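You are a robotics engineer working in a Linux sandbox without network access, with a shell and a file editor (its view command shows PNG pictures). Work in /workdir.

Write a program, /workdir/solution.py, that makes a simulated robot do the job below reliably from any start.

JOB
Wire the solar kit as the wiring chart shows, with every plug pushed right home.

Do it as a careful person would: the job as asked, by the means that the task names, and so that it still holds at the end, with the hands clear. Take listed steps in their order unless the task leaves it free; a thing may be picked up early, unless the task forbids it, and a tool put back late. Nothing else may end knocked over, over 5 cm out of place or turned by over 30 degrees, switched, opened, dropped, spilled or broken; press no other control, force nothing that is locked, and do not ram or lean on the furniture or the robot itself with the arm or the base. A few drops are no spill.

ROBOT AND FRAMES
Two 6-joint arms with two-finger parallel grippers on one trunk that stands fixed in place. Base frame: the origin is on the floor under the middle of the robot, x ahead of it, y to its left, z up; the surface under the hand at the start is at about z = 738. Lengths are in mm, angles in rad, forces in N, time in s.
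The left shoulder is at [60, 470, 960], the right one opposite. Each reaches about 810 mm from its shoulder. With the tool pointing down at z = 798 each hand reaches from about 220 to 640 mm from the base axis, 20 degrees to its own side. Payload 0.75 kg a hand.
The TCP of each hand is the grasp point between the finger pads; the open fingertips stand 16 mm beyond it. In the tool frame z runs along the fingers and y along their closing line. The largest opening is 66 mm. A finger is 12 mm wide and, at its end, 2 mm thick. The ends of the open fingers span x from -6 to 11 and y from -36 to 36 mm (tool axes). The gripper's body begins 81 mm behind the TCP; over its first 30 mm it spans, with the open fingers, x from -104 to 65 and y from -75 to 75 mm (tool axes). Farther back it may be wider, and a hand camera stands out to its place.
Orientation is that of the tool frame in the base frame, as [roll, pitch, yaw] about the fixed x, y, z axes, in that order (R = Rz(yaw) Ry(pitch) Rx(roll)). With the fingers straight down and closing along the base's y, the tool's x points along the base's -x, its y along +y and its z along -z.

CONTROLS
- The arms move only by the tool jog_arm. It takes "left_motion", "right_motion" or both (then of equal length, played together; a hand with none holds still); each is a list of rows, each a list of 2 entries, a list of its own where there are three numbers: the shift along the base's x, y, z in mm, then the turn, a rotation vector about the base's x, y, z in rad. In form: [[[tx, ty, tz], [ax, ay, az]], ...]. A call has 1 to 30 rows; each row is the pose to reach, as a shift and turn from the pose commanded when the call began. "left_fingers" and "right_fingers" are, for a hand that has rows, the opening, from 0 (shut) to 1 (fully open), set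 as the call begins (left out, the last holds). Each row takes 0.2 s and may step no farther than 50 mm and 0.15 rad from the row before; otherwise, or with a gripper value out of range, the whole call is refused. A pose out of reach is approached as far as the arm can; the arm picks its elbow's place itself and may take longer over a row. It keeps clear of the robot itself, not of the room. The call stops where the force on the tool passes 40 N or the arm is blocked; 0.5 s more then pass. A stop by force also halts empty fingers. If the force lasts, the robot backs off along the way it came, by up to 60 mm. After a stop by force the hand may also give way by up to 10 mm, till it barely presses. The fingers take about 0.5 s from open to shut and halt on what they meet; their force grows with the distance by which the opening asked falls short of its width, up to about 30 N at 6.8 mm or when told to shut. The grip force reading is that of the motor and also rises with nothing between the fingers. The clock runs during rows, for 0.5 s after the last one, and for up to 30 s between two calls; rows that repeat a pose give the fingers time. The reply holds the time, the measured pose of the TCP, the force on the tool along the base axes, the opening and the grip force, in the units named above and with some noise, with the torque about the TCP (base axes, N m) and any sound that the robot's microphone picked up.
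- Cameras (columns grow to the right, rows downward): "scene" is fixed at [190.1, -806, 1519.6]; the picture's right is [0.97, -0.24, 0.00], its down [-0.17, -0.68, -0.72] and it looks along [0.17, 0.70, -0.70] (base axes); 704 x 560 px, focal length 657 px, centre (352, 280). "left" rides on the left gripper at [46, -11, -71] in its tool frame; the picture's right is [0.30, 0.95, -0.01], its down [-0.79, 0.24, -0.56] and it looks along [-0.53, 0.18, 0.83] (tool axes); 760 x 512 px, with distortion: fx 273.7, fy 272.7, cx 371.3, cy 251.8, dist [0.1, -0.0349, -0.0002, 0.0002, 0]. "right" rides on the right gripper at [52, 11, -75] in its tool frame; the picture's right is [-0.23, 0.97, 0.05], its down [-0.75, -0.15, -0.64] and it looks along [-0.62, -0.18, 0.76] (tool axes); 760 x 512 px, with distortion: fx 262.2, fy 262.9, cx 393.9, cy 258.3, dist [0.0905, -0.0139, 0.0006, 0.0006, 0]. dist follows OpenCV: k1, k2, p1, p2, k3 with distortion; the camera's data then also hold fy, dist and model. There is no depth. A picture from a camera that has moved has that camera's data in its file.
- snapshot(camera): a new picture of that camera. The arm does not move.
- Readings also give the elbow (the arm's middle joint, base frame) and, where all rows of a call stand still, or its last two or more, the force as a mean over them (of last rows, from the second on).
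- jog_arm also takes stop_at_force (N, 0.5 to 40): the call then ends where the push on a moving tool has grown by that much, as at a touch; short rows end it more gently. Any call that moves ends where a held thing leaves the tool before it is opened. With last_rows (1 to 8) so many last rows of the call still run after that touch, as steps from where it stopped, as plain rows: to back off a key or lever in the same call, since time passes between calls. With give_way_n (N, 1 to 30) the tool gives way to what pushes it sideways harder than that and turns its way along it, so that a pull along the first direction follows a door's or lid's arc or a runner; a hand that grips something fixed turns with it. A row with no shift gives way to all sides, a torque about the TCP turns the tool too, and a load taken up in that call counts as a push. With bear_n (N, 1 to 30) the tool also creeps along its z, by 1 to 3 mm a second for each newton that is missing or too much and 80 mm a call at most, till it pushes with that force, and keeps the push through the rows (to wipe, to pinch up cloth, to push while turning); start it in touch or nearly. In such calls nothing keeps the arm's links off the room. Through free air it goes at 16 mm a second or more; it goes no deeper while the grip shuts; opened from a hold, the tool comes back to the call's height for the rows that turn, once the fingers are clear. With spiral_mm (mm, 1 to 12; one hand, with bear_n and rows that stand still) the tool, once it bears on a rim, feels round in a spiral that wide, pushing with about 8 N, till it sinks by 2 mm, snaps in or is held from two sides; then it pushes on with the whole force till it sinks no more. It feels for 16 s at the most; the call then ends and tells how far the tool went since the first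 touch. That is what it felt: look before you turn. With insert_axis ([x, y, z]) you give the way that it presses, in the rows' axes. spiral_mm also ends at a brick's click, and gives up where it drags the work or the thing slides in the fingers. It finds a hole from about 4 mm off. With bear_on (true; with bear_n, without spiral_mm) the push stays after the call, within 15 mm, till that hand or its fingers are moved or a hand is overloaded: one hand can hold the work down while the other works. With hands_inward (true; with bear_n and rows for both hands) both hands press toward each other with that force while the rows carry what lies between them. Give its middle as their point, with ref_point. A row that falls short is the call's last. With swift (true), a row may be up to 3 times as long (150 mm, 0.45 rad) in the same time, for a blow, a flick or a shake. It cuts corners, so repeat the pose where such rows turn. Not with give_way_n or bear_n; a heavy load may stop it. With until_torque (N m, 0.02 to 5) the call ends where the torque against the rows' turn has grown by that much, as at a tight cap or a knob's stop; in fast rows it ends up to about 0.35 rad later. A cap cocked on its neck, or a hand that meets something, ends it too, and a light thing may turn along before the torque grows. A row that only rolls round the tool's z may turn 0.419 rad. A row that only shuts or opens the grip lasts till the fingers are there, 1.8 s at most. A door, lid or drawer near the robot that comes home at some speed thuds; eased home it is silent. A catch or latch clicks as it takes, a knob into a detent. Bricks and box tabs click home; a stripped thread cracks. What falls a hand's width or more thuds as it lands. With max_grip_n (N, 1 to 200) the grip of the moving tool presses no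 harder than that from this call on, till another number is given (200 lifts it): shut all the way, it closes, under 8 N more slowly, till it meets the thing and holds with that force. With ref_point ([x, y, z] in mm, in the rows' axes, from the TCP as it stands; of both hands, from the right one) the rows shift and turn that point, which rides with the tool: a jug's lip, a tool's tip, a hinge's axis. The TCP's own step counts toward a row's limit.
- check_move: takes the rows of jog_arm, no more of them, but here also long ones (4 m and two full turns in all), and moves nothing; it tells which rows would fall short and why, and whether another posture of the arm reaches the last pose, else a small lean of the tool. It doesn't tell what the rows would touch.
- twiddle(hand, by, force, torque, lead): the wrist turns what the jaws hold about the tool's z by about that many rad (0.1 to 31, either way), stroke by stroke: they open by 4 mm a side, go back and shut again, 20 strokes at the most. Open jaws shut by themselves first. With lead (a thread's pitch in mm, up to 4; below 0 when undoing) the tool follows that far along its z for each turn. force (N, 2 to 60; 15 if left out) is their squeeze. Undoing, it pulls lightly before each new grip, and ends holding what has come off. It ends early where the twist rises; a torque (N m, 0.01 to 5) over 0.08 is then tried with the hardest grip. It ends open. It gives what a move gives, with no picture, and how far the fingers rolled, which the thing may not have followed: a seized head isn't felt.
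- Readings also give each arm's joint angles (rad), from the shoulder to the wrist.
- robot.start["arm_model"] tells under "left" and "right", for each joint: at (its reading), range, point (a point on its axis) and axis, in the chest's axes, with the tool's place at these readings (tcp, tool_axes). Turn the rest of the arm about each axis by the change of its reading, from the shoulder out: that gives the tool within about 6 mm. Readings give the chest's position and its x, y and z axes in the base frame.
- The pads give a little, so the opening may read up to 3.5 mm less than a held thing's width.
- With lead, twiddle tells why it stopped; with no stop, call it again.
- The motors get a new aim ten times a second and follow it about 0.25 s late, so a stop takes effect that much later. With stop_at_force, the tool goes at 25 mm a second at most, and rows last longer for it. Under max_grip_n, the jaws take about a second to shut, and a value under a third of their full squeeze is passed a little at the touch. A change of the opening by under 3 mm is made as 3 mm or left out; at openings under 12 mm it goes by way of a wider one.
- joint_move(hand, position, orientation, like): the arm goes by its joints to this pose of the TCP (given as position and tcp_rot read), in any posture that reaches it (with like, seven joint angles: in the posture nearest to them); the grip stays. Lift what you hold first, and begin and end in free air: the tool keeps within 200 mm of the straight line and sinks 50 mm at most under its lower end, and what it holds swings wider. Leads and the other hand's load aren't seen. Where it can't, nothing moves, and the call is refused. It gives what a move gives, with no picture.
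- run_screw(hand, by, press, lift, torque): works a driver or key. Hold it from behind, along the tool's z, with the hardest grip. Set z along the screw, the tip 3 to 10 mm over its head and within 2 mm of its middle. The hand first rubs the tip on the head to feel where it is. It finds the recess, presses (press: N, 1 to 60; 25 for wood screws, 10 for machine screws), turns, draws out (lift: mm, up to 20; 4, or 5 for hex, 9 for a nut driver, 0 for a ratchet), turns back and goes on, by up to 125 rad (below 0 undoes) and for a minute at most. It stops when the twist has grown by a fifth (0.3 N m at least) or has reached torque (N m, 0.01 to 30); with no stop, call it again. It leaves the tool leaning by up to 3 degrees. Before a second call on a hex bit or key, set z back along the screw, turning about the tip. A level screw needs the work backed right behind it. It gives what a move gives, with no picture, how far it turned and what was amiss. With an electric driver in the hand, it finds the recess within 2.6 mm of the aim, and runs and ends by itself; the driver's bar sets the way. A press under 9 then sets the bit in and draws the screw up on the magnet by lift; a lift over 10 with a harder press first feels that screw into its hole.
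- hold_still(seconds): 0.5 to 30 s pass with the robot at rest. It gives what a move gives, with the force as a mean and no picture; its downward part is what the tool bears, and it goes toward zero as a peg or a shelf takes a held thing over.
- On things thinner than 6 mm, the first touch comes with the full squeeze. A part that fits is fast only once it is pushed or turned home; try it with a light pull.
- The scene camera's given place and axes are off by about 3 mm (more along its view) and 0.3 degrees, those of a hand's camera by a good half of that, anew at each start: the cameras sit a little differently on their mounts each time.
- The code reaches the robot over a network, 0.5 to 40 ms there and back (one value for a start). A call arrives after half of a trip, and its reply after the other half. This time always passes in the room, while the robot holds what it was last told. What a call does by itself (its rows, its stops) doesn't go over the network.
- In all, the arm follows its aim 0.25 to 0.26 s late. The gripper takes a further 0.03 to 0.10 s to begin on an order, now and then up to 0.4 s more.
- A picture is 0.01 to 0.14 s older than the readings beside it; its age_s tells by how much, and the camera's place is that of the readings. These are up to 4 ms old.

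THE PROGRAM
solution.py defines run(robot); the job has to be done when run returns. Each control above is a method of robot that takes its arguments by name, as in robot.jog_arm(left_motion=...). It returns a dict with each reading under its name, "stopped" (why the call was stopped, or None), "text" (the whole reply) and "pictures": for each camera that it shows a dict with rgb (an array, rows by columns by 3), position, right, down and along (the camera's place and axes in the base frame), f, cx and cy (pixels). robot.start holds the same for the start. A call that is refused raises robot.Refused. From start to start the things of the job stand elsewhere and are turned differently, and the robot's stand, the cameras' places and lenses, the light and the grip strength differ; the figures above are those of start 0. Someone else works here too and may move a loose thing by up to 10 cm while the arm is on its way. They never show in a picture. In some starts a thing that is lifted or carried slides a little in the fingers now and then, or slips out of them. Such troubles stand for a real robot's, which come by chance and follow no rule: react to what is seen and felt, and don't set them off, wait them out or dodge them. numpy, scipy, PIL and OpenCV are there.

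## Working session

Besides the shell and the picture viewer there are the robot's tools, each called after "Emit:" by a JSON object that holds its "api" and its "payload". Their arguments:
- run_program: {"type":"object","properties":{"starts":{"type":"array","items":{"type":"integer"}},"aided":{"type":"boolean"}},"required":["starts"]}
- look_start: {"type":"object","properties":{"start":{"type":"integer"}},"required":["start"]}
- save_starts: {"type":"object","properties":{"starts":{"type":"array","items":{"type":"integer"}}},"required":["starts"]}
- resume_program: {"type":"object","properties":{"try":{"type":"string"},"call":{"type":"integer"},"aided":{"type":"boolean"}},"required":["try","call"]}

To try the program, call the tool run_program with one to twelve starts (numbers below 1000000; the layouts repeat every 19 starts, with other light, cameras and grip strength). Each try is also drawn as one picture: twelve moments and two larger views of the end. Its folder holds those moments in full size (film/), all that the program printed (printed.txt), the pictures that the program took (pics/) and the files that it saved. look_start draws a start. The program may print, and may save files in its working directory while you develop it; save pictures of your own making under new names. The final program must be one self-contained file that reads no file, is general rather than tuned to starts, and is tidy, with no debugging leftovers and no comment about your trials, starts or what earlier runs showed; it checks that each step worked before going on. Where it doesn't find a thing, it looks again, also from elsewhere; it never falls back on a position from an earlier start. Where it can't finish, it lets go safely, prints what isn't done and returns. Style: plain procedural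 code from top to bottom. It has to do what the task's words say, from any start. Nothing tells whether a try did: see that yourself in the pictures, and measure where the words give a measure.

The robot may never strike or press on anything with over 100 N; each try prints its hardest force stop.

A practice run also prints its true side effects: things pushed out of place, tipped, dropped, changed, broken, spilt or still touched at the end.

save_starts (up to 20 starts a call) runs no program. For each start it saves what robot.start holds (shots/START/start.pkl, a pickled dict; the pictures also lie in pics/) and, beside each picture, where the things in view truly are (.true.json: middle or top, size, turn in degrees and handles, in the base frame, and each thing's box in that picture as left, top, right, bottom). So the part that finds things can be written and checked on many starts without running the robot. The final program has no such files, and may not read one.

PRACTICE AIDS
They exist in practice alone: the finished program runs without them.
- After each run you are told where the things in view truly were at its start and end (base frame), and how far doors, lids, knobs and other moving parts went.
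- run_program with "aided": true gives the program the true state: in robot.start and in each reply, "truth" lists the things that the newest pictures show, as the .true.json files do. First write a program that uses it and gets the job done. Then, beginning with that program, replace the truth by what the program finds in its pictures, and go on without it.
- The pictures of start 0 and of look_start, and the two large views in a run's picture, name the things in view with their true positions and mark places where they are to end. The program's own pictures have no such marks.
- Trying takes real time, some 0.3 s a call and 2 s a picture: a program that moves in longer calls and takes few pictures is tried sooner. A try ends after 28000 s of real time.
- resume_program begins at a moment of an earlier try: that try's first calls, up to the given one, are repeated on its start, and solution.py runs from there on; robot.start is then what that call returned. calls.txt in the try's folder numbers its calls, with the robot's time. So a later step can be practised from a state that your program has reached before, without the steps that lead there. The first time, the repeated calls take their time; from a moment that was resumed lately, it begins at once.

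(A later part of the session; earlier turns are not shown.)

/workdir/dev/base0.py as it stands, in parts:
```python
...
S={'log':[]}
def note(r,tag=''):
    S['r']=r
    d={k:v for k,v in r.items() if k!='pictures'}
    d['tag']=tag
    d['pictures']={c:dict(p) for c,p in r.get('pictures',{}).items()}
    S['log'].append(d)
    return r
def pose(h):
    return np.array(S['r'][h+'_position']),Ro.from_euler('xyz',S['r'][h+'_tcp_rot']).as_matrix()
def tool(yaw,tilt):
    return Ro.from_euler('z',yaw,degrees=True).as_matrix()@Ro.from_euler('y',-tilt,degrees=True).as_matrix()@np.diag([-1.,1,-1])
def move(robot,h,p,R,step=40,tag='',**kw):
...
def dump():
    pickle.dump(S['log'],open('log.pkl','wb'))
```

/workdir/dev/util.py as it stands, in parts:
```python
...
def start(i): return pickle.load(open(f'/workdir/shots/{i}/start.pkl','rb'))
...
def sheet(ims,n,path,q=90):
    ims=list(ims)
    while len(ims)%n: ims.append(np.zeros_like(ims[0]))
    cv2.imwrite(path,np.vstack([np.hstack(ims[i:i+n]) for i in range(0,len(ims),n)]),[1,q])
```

Emit:
{"api": "run_program", "payload": {"starts": [0], "aided": true}}

```text
start 0: the program ran to its end; ended at 13 s after 17 calls; force stops 0; side effects: none; picture: runs/003_start0/film.png
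truly, at the start (base frame, mm): yellow lead middle [305.0, -41.0, 740.0]; yellow plug middle [366.0, 77.0, 744.0], turned -40.0 degrees; yellow plug middle [409.0, 4.0, 744.0], turned -39.0 degrees; white lead middle [351.0, -279.0, 741.0]; white plug middle [476.0, -261.0, 744.0], turned -105.0 degrees; white plug middle [451.0, -357.0, 744.0], turned -105.0 degrees; blue lead middle [276.0, 271.0, 740.0]; blue plug middle [394.0, 278.0, 744.0], turned -96.0 degrees; blue plug middle [385.0, 234.0, 744.0], turned -87.0 degrees; red lead middle [297.0, -223.0, 742.0]; red plug middle [391.0, -168.0, 744.0], turned -73.0 degrees; red plug middle [414.0, -198.0, 744.0], turned -61.0 degrees
truly, at the end (base frame, mm): yellow lead middle [305.0, -41.0, 740.0]; yellow plug middle [366.0, 77.0, 744.0], turned -40.0 degrees; yellow plug middle [409.0, 4.0, 744.0], turned -39.0 degrees; white lead middle [351.0, -279.0, 741.0]; white plug middle [476.0, -261.0, 744.0], turned -105.0 degrees; white plug middle [451.0, -357.0, 744.0], turned -105.0 degrees; blue lead middle [276.0, 271.0, 740.0]; blue plug middle [394.0, 278.0, 744.0], turned -96.0 degrees; blue plug middle [385.0, 234.0, 744.0], turned -87.0 degrees; red lead middle [297.0, -223.0, 742.0]; red plug middle [391.0, -168.0, 744.0], turned -73.0 degrees; red plug middle [414.0, -198.0, 744.0], turned -61.0 degrees; wiring chart middle [758.0, -136.0, 878.0], turned -84.0 degrees
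 right [ 380 -330  900] err [-3.4  0.8  5.5] [ 0.4 -0.3  0.4] F [1.1, 0.5, -0.4] None [] 1.8
time: 1.8
left_position: [287.2, 37.2, 1037.5]
left_tcp_rot: [3.121, -0.011, 3.136]
left_force: [-0.5, -0.5, -0.7]
left_torque: [-0.05, -0.02, -0.05]
left_width: 66.1
left_grasp_force: 0.2
left_joint angles: [1.087, 0.503, 0.0, 0.923, 0.0, 1.74, 1.082]
left_elbow: [151.1, 296.0, 1194.0]
right_position: [376.6, -329.2, 905.5]
right_tcp_rot: [3.133, 0.616, -3.14]
right_force: [1.1, 0.5, -0.4]
right_torque: [0.04, 0.01, 0.04]
right_width: 66.1
right_grasp_force: 0.1
right_joint angles: [0.604, -0.136, 0.0, 2.423, -0.815, 0.456, 1.271]
right_elbow: [75.1, -459.9, 1264.9]
right joints allow a turn about the tool's z of: [1.745, -4.363]
chest position: [-0.1, 0.1, 959.9]
chest axes: [[1.0, 0.0, 0.0], [0.0, 1.0, 0.0], [0.0, 0.0, 1.0]]
taken ['stopped', 'text', 'taken', 'truth', 'pictures']
 right [ 440 -330  800] err [-4.4 -1.5 -3.6] [ 0.   0.3 -0. ] F [-0.6, -0.2, 1.3] None [] 3.1
 right [ 460 -487  790] err [ 1.5 34.2  3.7] [-0.4  1.8 -0.2] F [0.1, 0.8, 1.1] None [] 4.5
 right [ 440 -148  790] err [-3.9 -5.  -5.4] [-0.7  0.7  0.2] F [-2.1, -1.8, 0.9] None [] 6.7
 right [ 391 -168  790] err [ 0.   2.6 -4.9] [-0.2 -0.3 -0.5] F [0.8, 0.6, -2.2] None [] 7.8
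 left [380 170 900] err [-3.9  0.8  0.1] [ 0.4  0.7 -0.5] F [1.7, -2.7, -0.7] None [] 9.6
 left [420 150 790] err [-3.8  2.2  3.8] [-0.3 -0.3 -0.7] F [-1.0, 0.9, 1.0] None [] 11.0
 left [410 330 790] err [ 4.5 -2.8  0.4] [-0.5 -0.1  0.5] F [0.8, -1.5, -1.6] None [] 12.6
```

```bash
cd /workdir; ls -la runs/003_start0 runs/003_start0/pics; cat runs/003_start0/calls.txt | cut -c1-200; cd dev; python3 -c "
from util import *
L=pickle.load(open('../runs/003_start0/log.pkl','rb'))
print(L[5]['text'])
print(L[2]['truth'])
ims=[p['rgb'][::-1,::-1,::-1] for d in L[1:] for c,p in d['pictures'].items() if c!='scene']
sheet(ims,2,'../v/a.jpg',95)
"
```

```text
runs/003_start0:
total 15012
drwxr-xr-x 4 agent agent     4096 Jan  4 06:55 .
drwxr-xr-x 3 agent agent     4096 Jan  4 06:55 ..
-rw-r--r-- 1 agent agent      294 Jan  1  1970 calls.txt
drwxr-xr-x 2 agent agent     4096 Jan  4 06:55 film
-rw-r--r-- 1 agent agent  1237128 Jan  1  1970 film.png
-rw-r--r-- 1 agent agent 14100924 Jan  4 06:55 log.pkl
drwxr-xr-x 2 agent agent     4096 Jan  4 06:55 pics
-rw-r--r-- 1 agent agent     1531 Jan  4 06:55 printed.txt
-rw-r--r-- 1 agent agent     2004 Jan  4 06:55 solution.py

runs/003_start0/pics:
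total 7232
drwxr-xr-x 2 agent agent   4096 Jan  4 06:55 .
drwxr-xr-x 4 agent agent   4096 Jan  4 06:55 ..
-rw-r--r-- 1 agent agent    270 Jan  1  1970 000_left.json
-rw-r--r-- 1 agent agent 627224 Jan  1  1970 000_left.png
-rw-r--r-- 1 agent agent    275 Jan  1  1970 000_right.json
-rw-r--r-- 1 agent agent 618533 Jan  1  1970 000_right.png
-rw-r--r-- 1 agent agent    195 Jan  1  1970 000_scene.json
-rw-r--r-- 1 agent agent 615895 Jan  1  1970 000_scene.png
-rw-r--r-- 1 agent agent    274 Jan  1  1970 002_right.json
-rw-r--r-- 1 agent agent 613571 Jan  1  1970 002_right.png
-rw-r--r-- 1 agent agent    271 Jan  1  1970 004_right.json
-rw-r--r-- 1 agent agent 608707 Jan  1  1970 004_right.png
-rw-r--r-- 1 agent agent    275 Jan  1  1970 006_right.json
-rw-r--r-- 1 agent agent 583790 Jan  1  1970 006_right.png
-rw-r--r-- 1 agent agent    275 Jan  1  1970 009_right.json
-rw-r--r-- 1 agent agent 602179 Jan  1  1970 009_right.png
-rw-r--r-- 1 agent agent    274 Jan  1  1970 011_right.json
-rw-r--r-- 1 agent agent 615514 Jan  1  1970 011_right.png
-rw-r--r-- 1 agent agent    271 Jan  1  1970 013_left.json
-rw-r--r-- 1 agent agent 621753 Jan  1  1970 013_left.png
-rw-r--r-- 1 agent agent    272 Jan  1  1970 015_left.json
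-rw-r--r-- 1 agent agent 602666 Jan  1  1970 015_left.png
-rw-r--r-- 1 agent agent    270 Jan  1  1970 018_left.json
-rw-r--r-- 1 agent agent 591641 Jan  1  1970 018_left.png
-rw-r--r-- 1 agent agent    194 Jan  1  1970 019_scene.json
-rw-r--r-- 1 agent agent 617028 Jan  1  1970 019_scene.png
1 1.8 s jog_arm
2 1.8 s snapshot
3 3.1 s jog_arm
4 3.2 s snapshot
5 4.5 s jog_arm
6 4.5 s snapshot
7 6.7 s jog_arm
8 6.7 s snapshot
9 7.8 s jog_arm
10 7.9 s snapshot
11 9.6 s jog_arm
12 9.6 s snapshot
13 11.0 s jog_arm
14 11.0 s snapshot
15 12.6 s jog_arm
16 12.6 s snapshot
17 12.6 s snapshot
time: 4.5
left_position: [287.3, 37.2, 1037.5]
left_tcp_rot: [3.121, -0.011, 3.136]
left_force: [-0.2, 1.2, -1.2]
left_torque: [-0.06, 0.0, 0.01]
left_width: 66.1
left_grasp_force: 0.1
left_joint angles: [1.087, 0.503, 0.0, 0.923, 0.0, 1.74, 1.082]
left_elbow: [151.1, 296.0, 1194.0]
right_position: [461.5, -452.8, 793.7]
right_tcp_rot: [-3.131, 0.754, -3.137]
right_force: [0.1, 0.8, 1.1]
right_torque: [-0.02, 0.03, 0.02]
right_width: 66.1
right_grasp_force: 0.0
right_joint angles: [0.07, 0.358, 0.0, 2.426, -3.002, 0.398, 3.058]
right_elbow: [220.0, -458.9, 1220.0]
right hand out of reach, approached as far as the arm can: row 4 (row 4: joint 6 at its end (1 is at the shoulder); short by 33.0 mm and 0.035 rad)
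right joints allow a turn about the tool's z of: [0.0, -6.109]
chest position: [-0.1, 0.1, 959.9]
chest axes: [[1.0, 0.0, 0.0], [0.0, 1.0, 0.0], [0.0, 0.0, 1.0]]
[{'name': 'yellow lead', 'centre': [305.0, -41.0, 740.0], 'corners': [[232.0, -13.0, 740.0], [296.0, -120.0, 740.0], [395.0, -14.0, 744.0], [352.0, 60.0, 744.0]], 'top_z': 744.0}, {'name': 'yellow plug', 'centre': [366.0, 77.0, 744.0], 'size': [13.0, 12.0, 50.0], 'yaw': -40.0, 'tilt': 90, 'foot_top_z': [738.0, 750.0]}, {'name': 'yellow plug', 'centre': [409.0, 4.0, 744.0], 'size': [13.0, 12.0, 50.0], 'yaw': -39.0, 'tilt': 90, 'foot_top_z': [738.0, 750.0]}, {'name': 'white lead', 'centre': [351.0, -279.0, 741.0], 'corners': [[290.0, -337.0, 742.0], [429.0, -352.0, 744.0], [454.0, -255.0, 744.0], [327.0, -199.0, 740.0]], 'top_z': 744.0}, {'name': 'white plug', 'centre': [476.0, -261.0, 744.0], 'size': [13.0, 12.0, 50.0], 'yaw': -105.0, 'tilt': 90, 'foot_top_z': [738.0, 750.0]}, {'name': 'white plug', 'centre': [451.0, -357.0, 744.0], 'size': [13.0, 12.0, 50.0], 'yaw': -105.0, 'tilt': 90, 'foot_top_z': [738.0, 750.0]}, {'name': 'blue lead', 'centre': [276.0, 271.0, 740.0], 'corners': [[213.0, 250.0, 740.0], [273.0, 195.0, 740.0], [371.0, 281.0, 744.0], [251.0, 349.0, 740.0]], 'top_z': 744.0}, {'name': 'blue plug', 'centre': [394.0, 278.0, 744.0], 'size': [13.0, 12.0, 50.0], 'yaw': -96.0, 'tilt': 90, 'foot_top_z': [738.0, 750.0]}, {'name': 'blue plug', 'centre': [385.0, 234.0, 744.0], 'size': [13.0, 12.0, 50.0], 'yaw': -87.0, 'tilt': 90, 'foot_top_z': [738.0, 750.0]}, {'name': 'red lead', 'centre': [297.0, -223.0, 742.0], 'corners': [[243.0, -262.0, 743.0], [324.0, -290.0, 745.0], [394.0, -209.0, 744.0], [244.0, -163.0, 740.0]], 'top_z': 745.0}, {'name': 'red plug', 'centre': [391.0, -168.0, 744.0], 'size': [18.0, 12.0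, 49.0], 'yaw': -73.0, 'tilt': 90, 'foot_top_z': [738.0, 750.0]}, {'name': 'red plug', 'centre': [414.0, -198.0, 744.0], 'size': [18.0, 12.0, 49.0], 'yaw': -61.0, 'tilt': 89, 'foot_top_z': [738.0, 750.0]}, {'name': 'wiring chart', 'centre': [758.0, -136.0, 878.0], 'size': [443.0, 203.0, 280.0], 'yaw': -84.0, 'tilt': 0, 'foot_top_z': [738.0, 1018.0]}]
```

View /workdir/v/a.jpg

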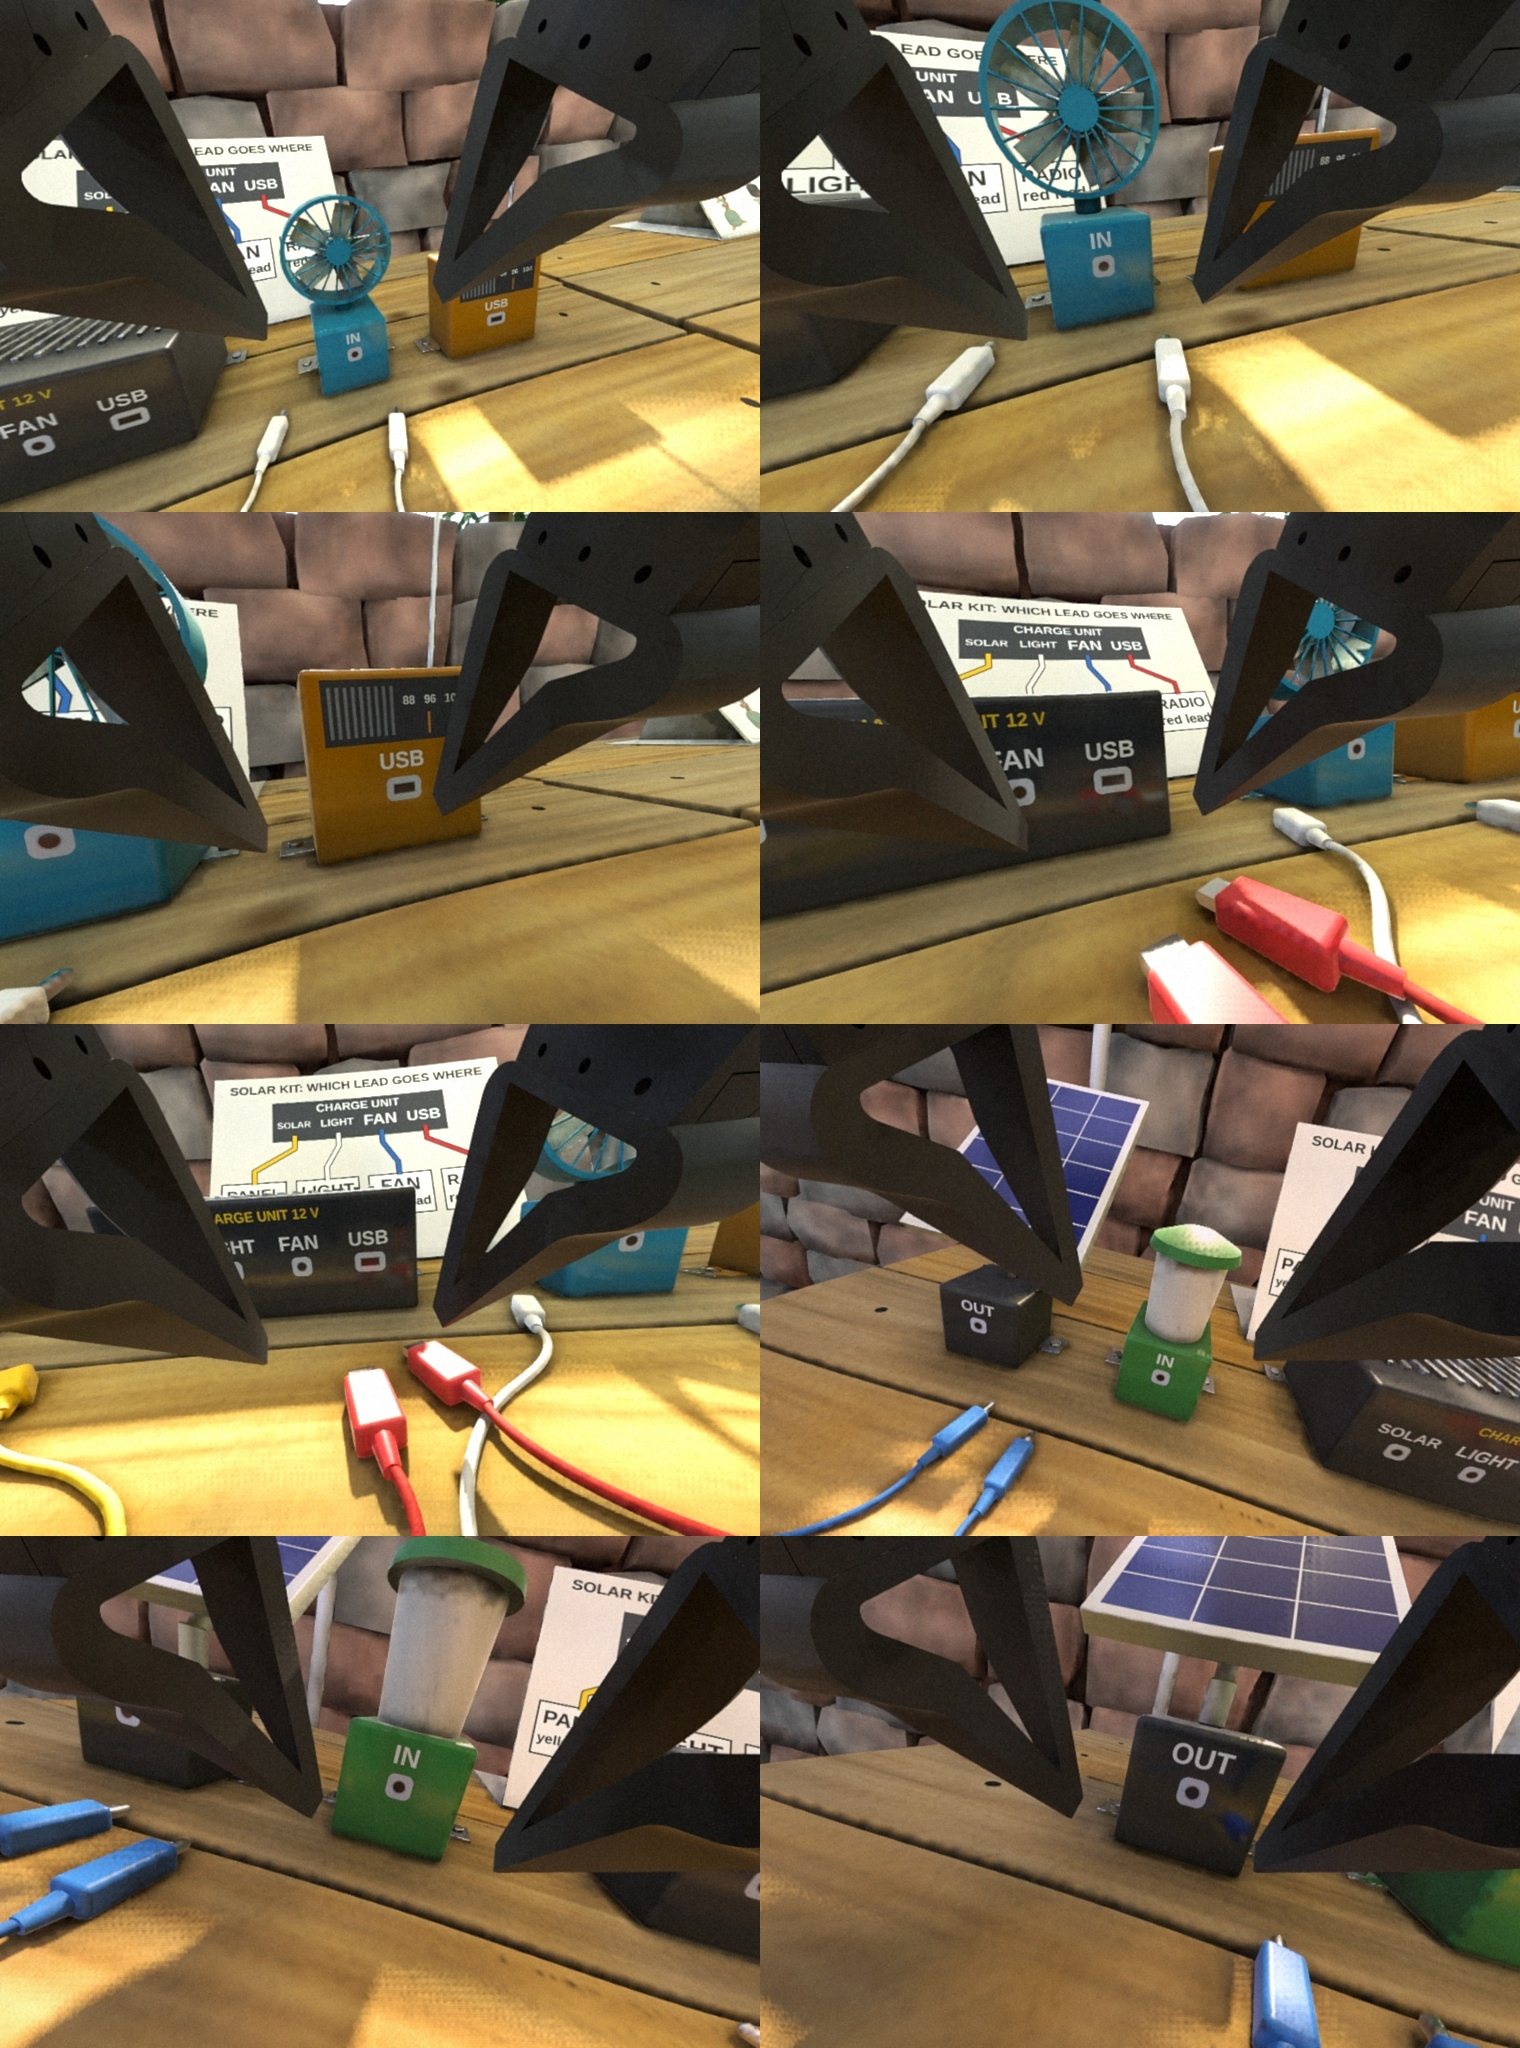

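View /workdir/runs/003_start0/film.png

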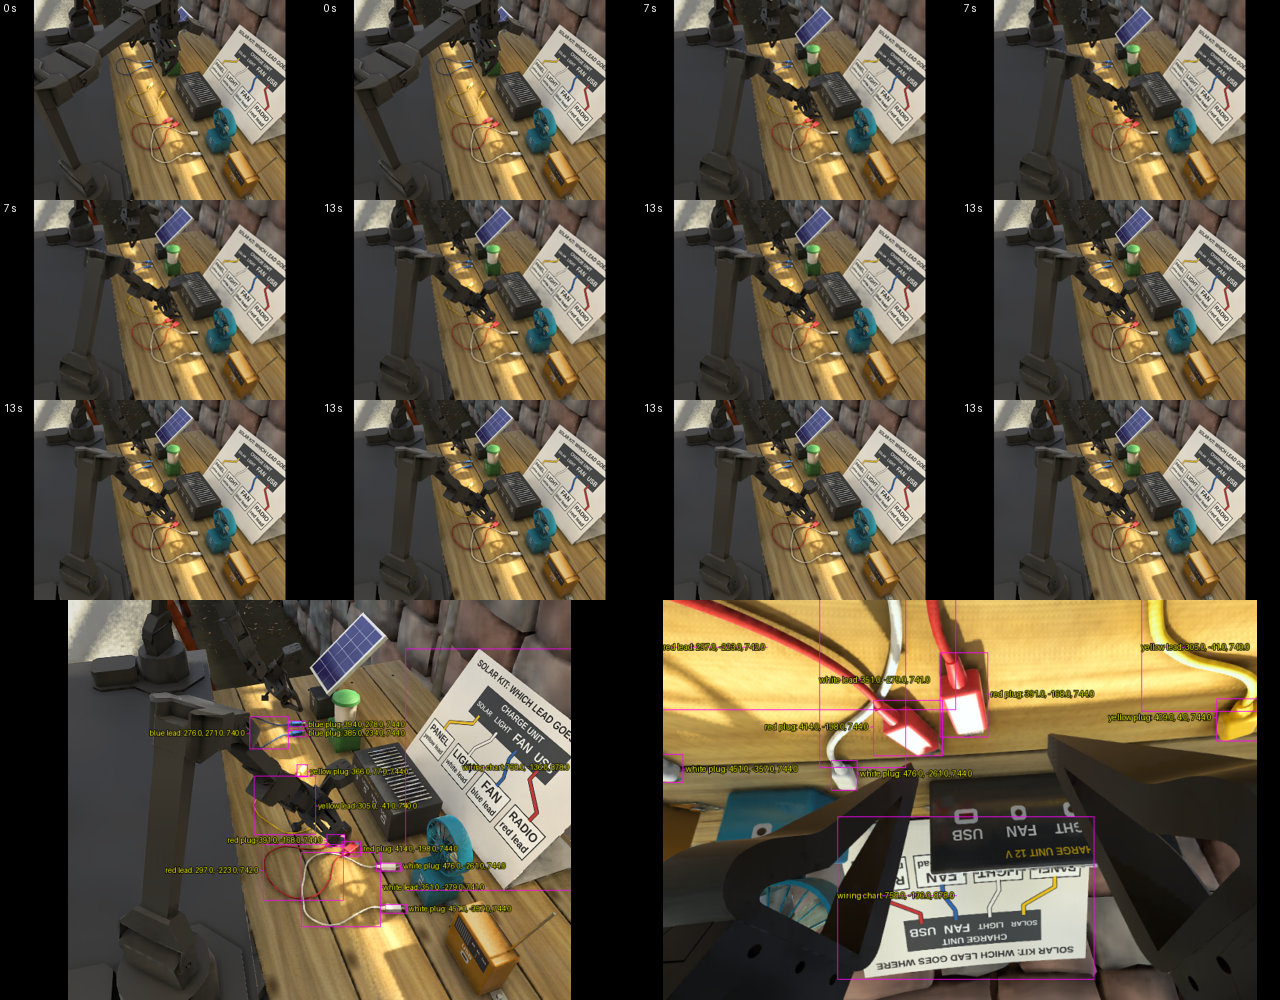

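```bash
cd /workdir; cat > dev/kin.py <<'EOF'
SIDE={'left':-1.,'right':1.}
UP,FORE,HAND,BEND=305.85,300.,199.7,0.1960
M=np.array([[0,0,1.],[0,1,0],[-1,0,0]])
def rot(ax,a):
    c,s=np.cos(a),np.sin(a)
    return np.array({'x':[[1,0,0],[0,c,-s],[0,s,c]],'y':[[c,0,s],[0,1,0],[-s,0,c]],'z':[[c,-s,0],[s,c,0],[0,0,1]]}[ax])
def fk(h,q):
    s=SIDE[h]; A=rot('z',s*q[0])
    e=np.array([60,-470*s,960.])+A@rot('y',q[1]+BEND)[:,2]*UP
    B=A@rot('y',q[1]+q[2]-np.pi/2)
    R=B@rot('x',s*q[3])@rot('y',q[4])@rot('x',s*q[5])@M
    return e+B[:,0]*FORE+R[:,2]*HAND,R
def ik(h,p,R,sign=1):
    s=SIDE[h]; w=np.array(p)-R[:,2]*HAND-[60,-470*s,960.]
    d=np.linalg.norm(w)
    if d>UP+FORE: return None
    yaw=np.arctan2(w[1],w[0]); el=np.arcsin(w[2]/d)
    a=np.arccos((UP**2+d*d-FORE**2)/(2*UP*d)); b=np.arccos((FORE**2+d*d-UP**2)/(2*FORE*d))
    q1=np.pi/2-el-a-BEND; pitch=b-el
    W=(rot('z',yaw)@rot('y',pitch)).T@R@M.T
    return np.array([s*yaw,q1,pitch+np.pi/2-q1,s*np.arctan2(sign*W[1,0],-sign*W[2,0]),sign*np.arccos(np.clip(W[0,0],-1,1)),s*np.arctan2(sign*W[0,1],sign*W[0,2])])
def joints(r,h): return np.delete(r[h+'_joint angles'],2)
EOF
cd dev; python3 -c "
from util import *
exec(open('kin.py').read())
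L=pickle.load(open('../runs/003_start0/log.pkl','rb'))
for d in L+[start(i) for i in range(5)]:
    if 'time' not in d: continue
    for h in SIDE:
        q=joints(d,h);p,R=fk(h,q)
        print(h,p-d[h+'_position'],Ro.from_matrix(R@Ro.from_euler('xyz',d[h+'_tcp_rot']).as_matrix().T).as_rotvec(),abs(ik(h,p,R)-q).max().round(4))
" | tail -20
cd ..; cat dev/base0.py dev/kin.py > solution.py; cat >> solution.py <<'EOF'
def run(robot):
    note(robot.start)
    np.set_printoptions(precision=3,suppress=True,linewidth=200)
    h='right'
    def jog(rows,tag):
        p0,R0=pose(h); q0=joints(S['r'],h)
        r=note(robot.jog_arm(right_motion=[[list(map(float,a)),list(map(float,b))] for a,b in rows]))
        p1,R1=pose(h)
        print(tag,'moved',p1-p0,'at',p1,r[h+'_tcp_rot'],'dq',(joints(r,h)-q0)*1000,'F',r[h+'_force'])
    try:
        move(robot,'right',[420,-200,850],tool(0,40))
        Z=[0,0,0]
        for k in range(3): jog([(Z,Z)],'zero')
        for ax in range(3):
            for sg in (1,-1):
                for k in range(8): jog([(np.eye(3)[ax]*1.5*sg,Z)],f'ax{ax} {sg}')
        for ax in range(3):
            for sg in (1,-1):
                jog([(np.eye(3)[ax]*40*sg,Z)],f'big ax{ax} {sg}')
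                jog([(np.eye(3)[ax]*-40*sg,Z)],f'back')
        print(robot.check_move(right_motion=[[[300,200,0],Z]]))
        q=joints(S['r'],h)
        r=note(robot.joint_move(hand='right',position=[450,-480,850],orientation=Ro.from_matrix(tool(0,50)).as_euler('xyz').tolist(),like=np.insert(ik(h,[450,-480,850],tool(0,50),-1),2,0).tolist()))
        print(r['text'])
    finally:
        dump()
EOF
```

```text
left [0.056 0.109 0.271] [0.001 0.    0.001] 0.0
right [-0.091  0.35   0.211] [ 0.001  0.    -0.   ] 0.0
left [0.056 0.109 0.271] [0.001 0.    0.001] 0.0
right [0.459 0.11  0.38 ] [0.    0.    0.001] 0.0
left [0.12  0.497 0.15 ] [ 0.     0.002 -0.001] 0.0
right [ 0.089 -0.194  0.15 ] [0.001 0.001 0.002] 0.0
left [-0.069  0.256 -0.233] [0.    0.002 0.   ] 0.0
right [-0.011 -0.194  0.15 ] [-0.001  0.001  0.001] 0.0
left [-0.368  0.051 -0.157] [0.001 0.001 0.   ] 0.0
right [-0.011 -0.194  0.15 ] [-0.001  0.001  0.001] 0.0
left [0.056 0.309 0.271] [0.001 0.    0.001] 0.0
right [-0.049 -0.191 -0.302] [-0.001  0.002  0.   ] 0.0
left [ 0.172 -0.078  0.375] [-0.003  0.    -0.001] 0.0
right [-0.259 -0.49   0.547] [ 0.001  0.003 -0.001] 0.0
left [0.582 0.126 0.084] [ 0.     0.001 -0.   ] 0.0
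right [ 0.354 -0.035 -0.025] [-0.     0.     0.001] 0.0
left [-0.207  0.185 -0.471] [ 0.001  0.001 -0.   ] 0.0
right [ 0.369 -0.046  0.028] [-0.001  0.001 -0.   ] 0.0
left [-0.06  -0.156  0.229] [-0.001  0.001 -0.001] 0.0
right [-0.327  0.144 -0.797] [ 0.     0.004 -0.001] 0.0
```

Emit:
{"api": "run_program", "payload": {"starts": [0], "aided": true}}

```text
start 0: the program ran to its end; ended at 50 s after 66 calls; force stops 0; side effects: none; picture: runs/004_start0/film.png
truly, at the start (base frame, mm): yellow lead middle [305.0, -41.0, 740.0]; yellow plug middle [366.0, 77.0, 744.0], turned -40.0 degrees; yellow plug middle [409.0, 4.0, 744.0], turned -39.0 degrees; white lead middle [351.0, -279.0, 741.0]; white plug middle [476.0, -261.0, 744.0], turned -105.0 degrees; white plug middle [451.0, -357.0, 744.0], turned -105.0 degrees; blue lead middle [276.0, 271.0, 740.0]; blue plug middle [394.0, 278.0, 744.0], turned -96.0 degrees; blue plug middle [385.0, 234.0, 744.0], turned -87.0 degrees; red lead middle [297.0, -223.0, 742.0]; red plug middle [391.0, -168.0, 744.0], turned -73.0 degrees; red plug middle [414.0, -198.0, 744.0], turned -61.0 degrees
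truly, at the end (base frame, mm): yellow lead middle [305.0, -41.0, 740.0]; yellow plug middle [366.0, 77.0, 744.0], turned -40.0 degrees; yellow plug middle [409.0, 4.0, 744.0], turned -39.0 degrees; white lead middle [351.0, -279.0, 741.0]; white plug middle [476.0, -261.0, 744.0], turned -105.0 degrees; white plug middle [451.0, -357.0, 744.0], turned -105.0 degrees; blue lead middle [276.0, 271.0, 740.0]; blue plug middle [394.0, 278.0, 744.0], turned -96.0 degrees; blue plug middle [385.0, 234.0, 744.0], turned -87.0 degrees; red lead middle [297.0, -223.0, 742.0]; red plug middle [391.0, -168.0, 744.0], turned -73.0 degrees; red plug middle [414.0, -198.0, 744.0], turned -61.0 degrees
me': 'yellow plug', 'centre': [366.0, 77.0, 744.0], 'size': [13.0, 12.0, 50.0], 'yaw': -40.0, 'tilt': 90, 'foot_top_z': [738.0, 750.0]}, {'name': 'yellow plug', 'centre': [409.0, 4.0, 744.0], 'size': [13.0, 12.0, 50.0], 'yaw': -39.0, 'tilt': 90, 'foot_top_z': [738.0, 750.0]}, {'name': 'white lead', 'centre': [351.0, -279.0, 741.0], 'corners': [[290.0, -337.0, 742.0], [429.0, -352.0, 744.0], [454.0, -255.0, 744.0], [327.0, -199.0, 740.0]], 'top_z': 744.0}, {'name': 'white plug', 'centre': [476.0, -261.0, 744.0], 'size': [13.0, 12.0, 50.0], 'yaw': -105.0, 'tilt': 90, 'foot_top_z': [738.0, 750.0]}, {'name': 'white plug', 'centre': [451.0, -357.0, 744.0], 'size': [13.0, 12.0, 50.0], 'yaw': -105.0, 'tilt': 90, 'foot_top_z': [738.0, 750.0]}, {'name': 'blue lead', 'centre': [276.0, 271.0, 740.0], 'corners': [[213.0, 250.0, 740.0], [273.0, 195.0, 740.0], [371.0, 281.0, 744.0], [251.0, 349.0, 740.0]], 'top_z': 744.0}, {'name': 'blue plug', 'centre': [394.0, 278.0, 744.0], 'size': [13.0, 12.0, 50.0], 'yaw': -96.0, 'tilt': 90, 'foot_top_z': [738.0, 750.0]}, {'name': 'blue plug', 'centre': [385.0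, 234.0, 744.0], 'size': [13.0, 12.0, 50.0], 'yaw': -87.0, 'tilt': 90, 'foot_top_z': [738.0, 750.0]}, {'name': 'red lead', 'centre': [297.0, -223.0, 742.0], 'corners': [[243.0, -262.0, 743.0], [324.0, -290.0, 745.0], [394.0, -209.0, 744.0], [244.0, -163.0, 740.0]], 'top_z': 745.0}, {'name': 'red plug', 'centre': [391.0, -168.0, 744.0], 'size': [18.0, 12.0, 49.0], 'yaw': -73.0, 'tilt': 90, 'foot_top_z': [738.0, 750.0]}, {'name': 'red plug', 'centre': [414.0, -198.0, 744.0], 'size': [18.0, 12.0, 49.0], 'yaw': -61.0, 'tilt': 89, 'foot_top_z': [738.0, 750.0]}, {'name': 'wiring chart', 'centre': [758.0, -136.0, 878.0], 'size': [443.0, 203.0, 280.0], 'yaw': -84.0, 'tilt': 0, 'foot_top_z': [738.0, 1018.0]}], 'pictures': {}}
time: 50.0
left_position: [287.2, 37.1, 1037.5]
left_tcp_rot: [3.121, -0.011, 3.136]
left_force: [0.6, -0.2, -0.6]
left_torque: [-0.04, 0.01, 0.0]
left_width: 66.1
left_grasp_force: 0.0
left_joint angles: [1.087, 0.503, 0.0, 0.923, 0.0, 1.74, 1.082]
left_elbow: [151.1, 296.0, 1194.0]
right_position: [447.0, -478.1, 841.0]
right_tcp_rot: [3.137, 0.843, -3.137]
right_force: [1.4, -0.1, -1.7]
right_torque: [0.02, 0.04, 0.0]
right_width: 66.1
right_grasp_force: 0.1
right_joint angles: [-0.04, 0.173, 0.0, 2.529, -0.101, -0.405, 0.061]
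right_elbow: [170.0, -475.0, 1245.1]
chest position: [-0.1, 0.1, 959.9]
chest axes: [[1.0, 0.0, 0.0], [0.0, 1.0, 0.0], [0.0, 0.0, 1.0]]
```

```bash
cd /workdir; head -70 runs/004_start0/printed.txt | sed 's/  */ /g'
```

```text
 right [ 420 -200 850] err [-0.4 -2.9 2.4] [ 0.6 -0.1 -0.3] F [1.5, 0.5, -0.5] None [] 2.0
zero moved [ 1. 0.7 -0.7] at [ 420.6 -202.2 851.7] [3.135, 0.705, -3.14] dq [ 0. 3. 0. -21. -4. 7.] F [1.1, 0.2, 1.3]
zero moved [0. 0. 0.] at [ 420.6 -202.2 851.7] [3.135, 0.705, -3.14] dq [0. 0. 0. 0. 0. 0.] F [0.3, 0.8, 1.8]
zero moved [0. 0. 0.] at [ 420.6 -202.2 851.7] [3.135, 0.705, -3.14] dq [0. 0. 0. 0. 0. 0.] F [0.8, -0.2, 0.9]
ax0 1 moved [ 0. 0.2 -0.1] at [ 420.6 -202. 851.6] [3.135, 0.705, -3.14] dq [0. 2. 0. 0. 0. 0.] F [-0.5, -0.9, 0.5]
ax0 1 moved [-0.6 -0.1 -1.3] at [ 420. -202.1 850.3] [3.138, 0.702, -3.136] dq [ 0. 2. 0. 3. 0. -3.] F [-1.4, -1.0, 0.2]
ax0 1 moved [ 0.1 0.2 -0.6] at [ 420.1 -201.9 849.7] [3.139, 0.7, -3.132] dq [ 0. 2. 0. 0. -3. -6.] F [0.1, -0.2, 1.1]
ax0 1 moved [ 0.9 -0.3 -0.9] at [ 421. -202.2 848.8] [-3.14, 0.698, -3.129] dq [-4. 3. -2. 4. 0. -5.] F [-1.5, -1.7, 0.3]
ax0 1 moved [ 1.1 -0.7 0.2] at [ 422.1 -202.9 849. ] [-3.138, 0.696, -3.129] dq [-3. 0. -3. 5. 0. -9.] F [-1.3, -1.0, -0.2]
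ax0 1 moved [1.3 0.4 1. ] at [ 423.4 -202.5 850. ] [-3.14, 0.698, -3.129] dq [-2. 0. -4. 4. -2. -5.] F [-1.2, -1.9, 0.7]
ax0 1 moved [ 0.7 -0.8 -1.2] at [ 424.1 -203.3 848.8] [-3.141, 0.697, -3.133] dq [-5. 4. -2. 0. -4. 0.] F [-1.5, -1.5, 0.9]
ax0 1 moved [2.5 0. 0.9] at [ 426.6 -203.3 849.7] [-3.14, 0.698, -3.13] dq [-3. 1. -5. 1. 0. -9.] F [-1.7, -1.9, 0.3]
ax0 -1 moved [ 0. -0.1 0. ] at [ 426.6 -203.4 849.7] [-3.14, 0.698, -3.13] dq [0. 0. 0. 0. 0. 0.] F [0.1, 0.1, 0.0]
ax0 -1 moved [0.2 0.1 0.2] at [ 426.8 -203.3 849.9] [3.138, 0.7, -3.138] dq [ 0. 0. 0. -3. 0. 7.] F [-0.5, -0.7, 0.4]
ax0 -1 moved [0.2 0. 0.1] at [ 427. -203.3 850. ] [3.136, 0.7, -3.14] dq [ 0. 0. 0. -2. 0. 4.] F [1.7, 1.0, 0.1]
ax0 -1 moved [-1.7 0.6 -0.6] at [ 425.3 -202.7 849.4] [3.136, 0.7, -3.14] dq [ 5. 0. 2. -2. 2. 7.] F [0.4, 1.1, 1.2]
ax0 -1 moved [-1.4 0.3 -0.5] at [ 423.9 -202.4 848.9] [3.14, 0.698, -3.136] dq [1. 0. 3. 0. 4. 0.] F [1.4, 0.9, 0.9]
ax0 -1 moved [-1.9 0.2 -0.9] at [ 422. -202.2 848. ] [-3.14, 0.698, -3.133] dq [6. 0. 2. 0. 1. 3.] F [1.8, -0.3, -0.8]
ax0 -1 moved [-1.9 -0.8 -1.1] at [ 420.1 -203. 846.9] [-3.138, 0.695, -3.133] dq [3. 0. 5. 0. 2. 4.] F [2.2, 1.7, -0.2]
ax0 -1 moved [-1.2 -0.7 -1.2] at [ 418.9 -203.7 845.7] [-3.135, 0.693, -3.131] dq [ 0. 0. 6. -1. 0. 5.] F [1.2, 1.5, -1.3]
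ax1 1 moved [-1. 0.3 -0.3] at [ 417.9 -203.4 845.4] [-3.133, 0.691, -3.133] dq [4. 0. 0. 3. 4. 0.] F [0.2, 1.0, -0.4]
ax1 1 moved [-1.5 1. -0.2] at [ 416.4 -202.4 845.2] [-3.133, 0.691, -3.133] dq [5. 0. 0. 4. 3. 0.] F [-0.1, -0.5, -1.0]
ax1 1 moved [-0.7 1. 0.3] at [ 415.7 -201.4 845.5] [-3.133, 0.691, -3.133] dq [ 3. 0. -2. 3. 2. 0.] F [0.1, -0.6, 0.1]
ax1 1 moved [0.8 1.3 1.3] at [ 416.5 -200.1 846.8] [-3.136, 0.693, -3.136] dq [ 0. 0. -5. 2. 2. 0.] F [-0.3, -1.4, -0.2]
ax1 1 moved [0.1 1.7 0.9] at [ 416.6 -198.4 847.7] [-3.14, 0.694, -3.138] dq [ 4. 0. -4. 3. 1. -3.] F [-1.3, -1.6, -0.4]
ax1 1 moved [0.5 2. 1.4] at [ 417.1 -196.4 849.1] [3.142, 0.697, -3.14] dq [ 2. 0. -5. 4. 4. -2.] F [-1.3, -0.6, -0.8]
ax1 1 moved [0.1 0.9 0.8] at [ 417.2 -195.5 849.9] [3.14, 0.698, -3.14] dq [ 1. 0. -4. 5. 1. -4.] F [-2.4, -2.5, 0.9]
ax1 1 moved [-0.5 2. -0.4] at [ 416.7 -193.5 849.5] [3.141, 0.698, -3.138] dq [ 6. 4. -5. 2. 2. 0.] F [-0.8, -1.8, 1.2]
ax1 -1 moved [0. 0. 0.] at [ 416.7 -193.5 849.5] [3.141, 0.698, -3.138] dq [0. 0. 0. 0. 0. 0.] F [-0.5, -1.9, 0.9]
ax1 -1 moved [0.1 0.3 0.2] at [ 416.8 -193.2 849.7] [-3.141, 0.698, -3.135] dq [ 0. 0. 0. -4. 0. 0.] F [0.3, -0.1, 0.5]
ax1 -1 moved [ 0.1 0.7 -0.1] at [ 416.9 -192.5 849.6] [3.14, 0.7, -3.131] dq [ 0. 0. 0. -3. -3. 0.] F [0.3, 0.7, 1.0]
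ax1 -1 moved [-0.5 -0.6 -0.3] at [ 416.4 -193.1 849.3] [-3.14, 0.698, -3.128] dq [ 0. 0. 4. -2. -2. 0.] F [0.7, 1.1, -0.9]
ax1 -1 moved [ 0.4 -2.6 -1.6] at [ 416.8 -195.7 847.7] [-3.137, 0.696, -3.126] dq [-6. 0. 5. -5. -3. 2.] F [1.1, 1.1, 0.0]
ax1 -1 moved [-0.7 -1.3 -1.4] at [ 416.1 -197. 846.3] [-3.135, 0.695, -3.124] dq [-1. 0. 5. -5. -2. 4.] F [0.3, 0.9, -1.2]
ax1 -1 moved [-0.2 -2.1 -0.6] at [ 415.9 -199.1 845.7] [-3.133, 0.693, -3.124] dq [-4. 0. 4. 0. -2. 0.] F [1.1, 2.2, -1.8]
ax1 -1 moved [-0.2 -1.7 -0.6] at [ 415.7 -200.8 845.1] [-3.129, 0.691, -3.121] dq [-3. -4. 7. -6. -3. 0.] F [0.5, 3.4, -0.3]
ax2 1 moved [ 0.3 -0.2 1.4] at [ 416. -201. 846.5] [-3.133, 0.693, -3.124] dq [ 0. -3. 0. 4. 0. -2.] F [0.8, 1.5, -2.0]
ax2 1 moved [-0.3 -0.2 1. ] at [ 415.7 -201.2 847.5] [-3.132, 0.691, -3.125] dq [ 0. -4. 0. 7. 0. -7.] F [0.6, 1.4, -1.0]
ax2 1 moved [0.1 0. 0.9] at [ 415.8 -201.2 848.4] [-3.132, 0.691, -3.125] dq [ 0. -3. 0. 3. 1. -5.] F [0.5, 1.3, -2.1]
ax2 1 moved [-0.3 0. 1.4] at [ 415.5 -201.2 849.8] [-3.133, 0.691, -3.122] dq [ 0. -4. 0. 6. 2. -7.] F [0.5, 1.2, -1.9]
ax2 1 moved [-0.1 -0.2 1.8] at [ 415.4 -201.4 851.6] [-3.133, 0.691, -3.122] dq [ 0. -5. 0. 10. 2. -11.] F [0.7, 1.0, -1.5]
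ax2 1 moved [-0.5 -0.6 0.7] at [ 414.9 -202. 852.3] [-3.129, 0.688, -3.122] dq [ 0. -3. 0. 9. 3. -9.] F [0.3, 0.3, -1.4]
ax2 1 moved [0. 0.2 1.7] at [ 414.9 -201.8 854. ] [-3.133, 0.689, -3.124] dq [ 0. -4. 0. 3. 0. -3.] F [1.4, 0.3, -1.7]
ax2 1 moved [ 0. -0.3 1.6] at [ 414.9 -202.1 855.6] [-3.131, 0.69, -3.122] dq [ 0. -3. 0. 7. 2. -9.] F [0.3, 0.3, -1.8]
ax2 -1 moved [ 0.4 -0.2 0.1] at [ 415.3 -202.3 855.7] [-3.13, 0.691, -3.12] dq [-2. 0. 0. -3. 0. -2.] F [0.5, 0.8, -0.1]
ax2 -1 moved [0.5 0.5 0.5] at [ 415.8 -201.8 856.2] [-3.135, 0.695, -3.124] dq [ 0. 0. 0. -7. -2. 11.] F [0.7, 0.2, -0.5]
ax2 -1 moved [0.5 0.2 0.4] at [ 416.3 -201.6 856.6] [-3.138, 0.698, -3.129] dq [ 0. 0. 0. -5. 0. 9.] F [-0.1, 0.1, -0.4]
ax2 -1 moved [ 0. -0.1 -0.1] at [ 416.3 -201.7 856.5] [-3.139, 0.698, -3.129] dq [ 0. 0. 0. -4. 0. 1.] F [0.1, 0.5, 1.0]
ax2 -1 moved [0.7 1. 0.6] at [ 417. -200.7 857.1] [3.138, 0.703, -3.131] dq [ 0. -2. 0. -10. -3. 9.] F [0.6, 0.1, 1.7]
ax2 -1 moved [0.4 0.2 0. ] at [ 417.4 -200.5 857.1] [3.135, 0.705, -3.136] dq [ 0. 2. 0. -6. -2. 9.] F [0.2, -0.5, 1.3]
ax2 -1 moved [ 0.1 0.2 -2. ] at [ 417.5 -200.3 855.1] [3.135, 0.705, -3.136] dq [ 0. 5. 0. -7. -2. 10.] F [0.0, -0.2, 0.8]
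ax2 -1 moved [ 0. 0.1 -1.8] at [ 417.5 -200.2 853.3] [3.136, 0.705, -3.135] dq [ 0. 5. 1. -7. -1. 7.] F [-0.8, 0.4, 1.7]
big ax0 1 moved [37.8 -4.9 -3.3] at [ 455.3 -205.1 850. ] [-3.136, 0.696, -3.131] dq [ -84. 61. -97. 51. -32. -127.] F [-2.4, -1.8, 0.5]
back moved [-35.9 3.8 -4.8] at [ 419.4 -201.3 845.2] [-3.135, 0.69, -3.128] dq [ 77. -38. 87. -44. 26. 117.] F [2.1, 2.0, -0.5]
big ax0 -1 moved [-39.8 -0.6 2.2] at [ 379.6 -201.9 847.4] [-3.135, 0.693, -3.128] dq [ 92. -63. 99. -24. 44. 110.] F [1.6, 2.6, -1.2]
back moved [34.3 -3.6 4.4] at [ 413.9 -205.5 851.8] [-3.138, 0.7, -3.133] dq [-85. 31. -71. 16. -35. -94.] F [-1.4, -2.2, 0.5]
big ax1 1 moved [ 2.8 39.6 -1.8] at [ 416.7 -165.9 850. ] [-3.142, 0.698, -3.131] dq [ 61. 79. -129. 87. 56. -55.] F [-0.6, -2.3, 0.7]
back moved [ -0.9 -34.9 -3.5] at [ 415.8 -200.8 846.5] [-3.131, 0.691, -3.127] dq [-56. -52. 106. -73. -52. 44.] F [1.7, 1.0, -1.4]
big ax1 -1 moved [ 0.3 -41. 2.9] at [ 416.1 -241.8 849.4] [-3.133, 0.692, -3.129] dq [ -85. -77. 119. -102. -67. 42.] F [1.6, 1.5, -1.5]
back moved [-1. 37.2 3.2] at [ 415.1 -204.6 852.6] [3.14, 0.698, -3.133] dq [ 76. 50. -98. 89. 56. -38.] F [-0.9, -1.6, 0.3]
big ax2 1 moved [ 0.2 1.2 28.7] at [ 415.3 -203.4 881.3] [-3.123, 0.686, -3.116] dq [ 2. -66. -37. 164. 56. -198.] F [-0.1, -0.2, -1.5]
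back moved [ 3.8 2.9 -26.1] at [ 419.1 -200.5 855.2] [3.131, 0.703, 3.14] dq [ -2. 72. 16. -151. -49. 191.] F [0.0, 0.6, 1.3]
big ax2 -1 moved [ 0.1 -1.4 -40.2] at [ 419.2 -201.9 815. ] [3.131, 0.703, 3.135] dq [ 0. 108. 12. -192. -35. 225.] F [0.6, 0.1, 1.0]
back moved [-3.9 -3.1 25.5] at [ 415.3 -205. 840.5] [-3.121, 0.686, -3.122] dq [ 0. -79. -1. 171. 30. -206.] F [-0.3, -0.2, -2.0]
{'stopped': None, 'text': 'right hand would fall short: row 1 (row 1: joint 2 at its end (1 is at the shoulder); short by 104.0 mm and 0.0 rad; no clear posture reaches the last pose from here)', 'right hand would fall short': 'row 1 (row 1: joint 2 at its end (1 is at the shoulder); short by 104.0 mm and 0.0 rad; no clear posture reaches the last pose from here)', 'truth': [{'name': 'yellow lead', 'centre': [305.0, -41.0, 740.0], 'corners': [[232.0, -13.0, 740.0], [296.0, -120.0, 740.0], [395.0, -14.0, 744.0], [352.0, 60.0, 744.0]], 'top_z': 744.0}, {'name': 'yellow plug', 'centre': [366.0, 77.0, 744.0], 'size': [13.0, 12.0, 50.0], 'yaw': -40.0, 'tilt': 90, 'foot_top_z': [738.0, 750.0]}, {'name': 'yellow plug', 'centre': [409.0, 4.0, 744.0], 'size': [13.0, 12.0, 50.0], 'yaw': -39.0, 'tilt': 90, 'foot_top_z': [738.0, 750.0]}, {'name': 'white lead', 'centre': [351.0, -279.0, 741.0], 'corners': [[290.0, -337.0, 742.0], [429.0, -352.0, 744.0], [454.0, -255.0, 744.0], [327.0, -199.0, 740.0]], 'top_z': 744.0}, {'name': 'white plug', 'centre': [476.0, -261.0, 744.0], 'size': [13.0, 12.0, 50.0], 'yaw': -105.0, 'tilt': 90, 'foot_top_z': [738.0, 750.0]}, {'name': 'white plug', 'centre': [451.0, -357.0, 744.0], 'size': [13.0, 12.0, 50.0], 'yaw': -105.0, 'tilt': 90, 'foot_top_z': [738.0, 750.0]}, {'name': 'blue lead', 'centre': [276.0, 271.0, 740.0], 'corners': [[213.0, 250.0, 740.0], [273.0, 195.0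, 740.0], [371.0, 281.0, 744.0], [251.0, 349.0, 740.0]], 'top_z': 744.0}, {'name': 'blue plug', 'centre': [394.0, 278.0, 744.0], 'size': [13.0, 12.0, 50.0], 'yaw': -96.0, 'tilt': 90, 'foot_top_z': [738.0, 750.0]}, {'name': 'blue plug', 'centre': [385.0, 234.0, 744.0], 'size': [13.0, 12.0, 50.0], 'yaw': -87.0, 'tilt': 90, 'foot_top_z': [738.0, 750.0]}, {'name': 'red lead', 'centre': [297.0, -223.0, 742.0], 'corners': [[243.0, -262.0, 743.0], [324.0, -290.0, 745.0], [394.0, -209.0, 744.0], [244.0, -163.0, 740.0]], 'top_z': 745.0}, {'name': 'red plug', 'centre': [391.0, -168.0, 744.0], 'size': [18.0, 12.0, 49.0], 'yaw': -73.0, 'tilt': 90, 'foot_top_z': [738.0, 750.0]}, {'name': 'red plug', 'centre': [414.0, -198.0, 744.0], 'size': [18.0, 12.0, 49.0], 'yaw': -61.0, 'tilt': 89, 'foot_top_z': [738.0, 750.0]}, {'name': 'wiring chart', 'centre': [758.0, -136.0, 878.0], 'size': [443.0, 203.0, 280.0], 'yaw': -84.0, 'tilt': 0, 'foot_top_z': [738.0, 1018.0]}], 'pictures': {}}
time: 50.0
left_position: [287.2, 37.1, 1037.5]
left_tcp_rot: [3.121, -0.011, 3.136]
left_force: [0.6, -0.2, -0.6]
left_torque: [-0.04, 0.01, 0.0]
```

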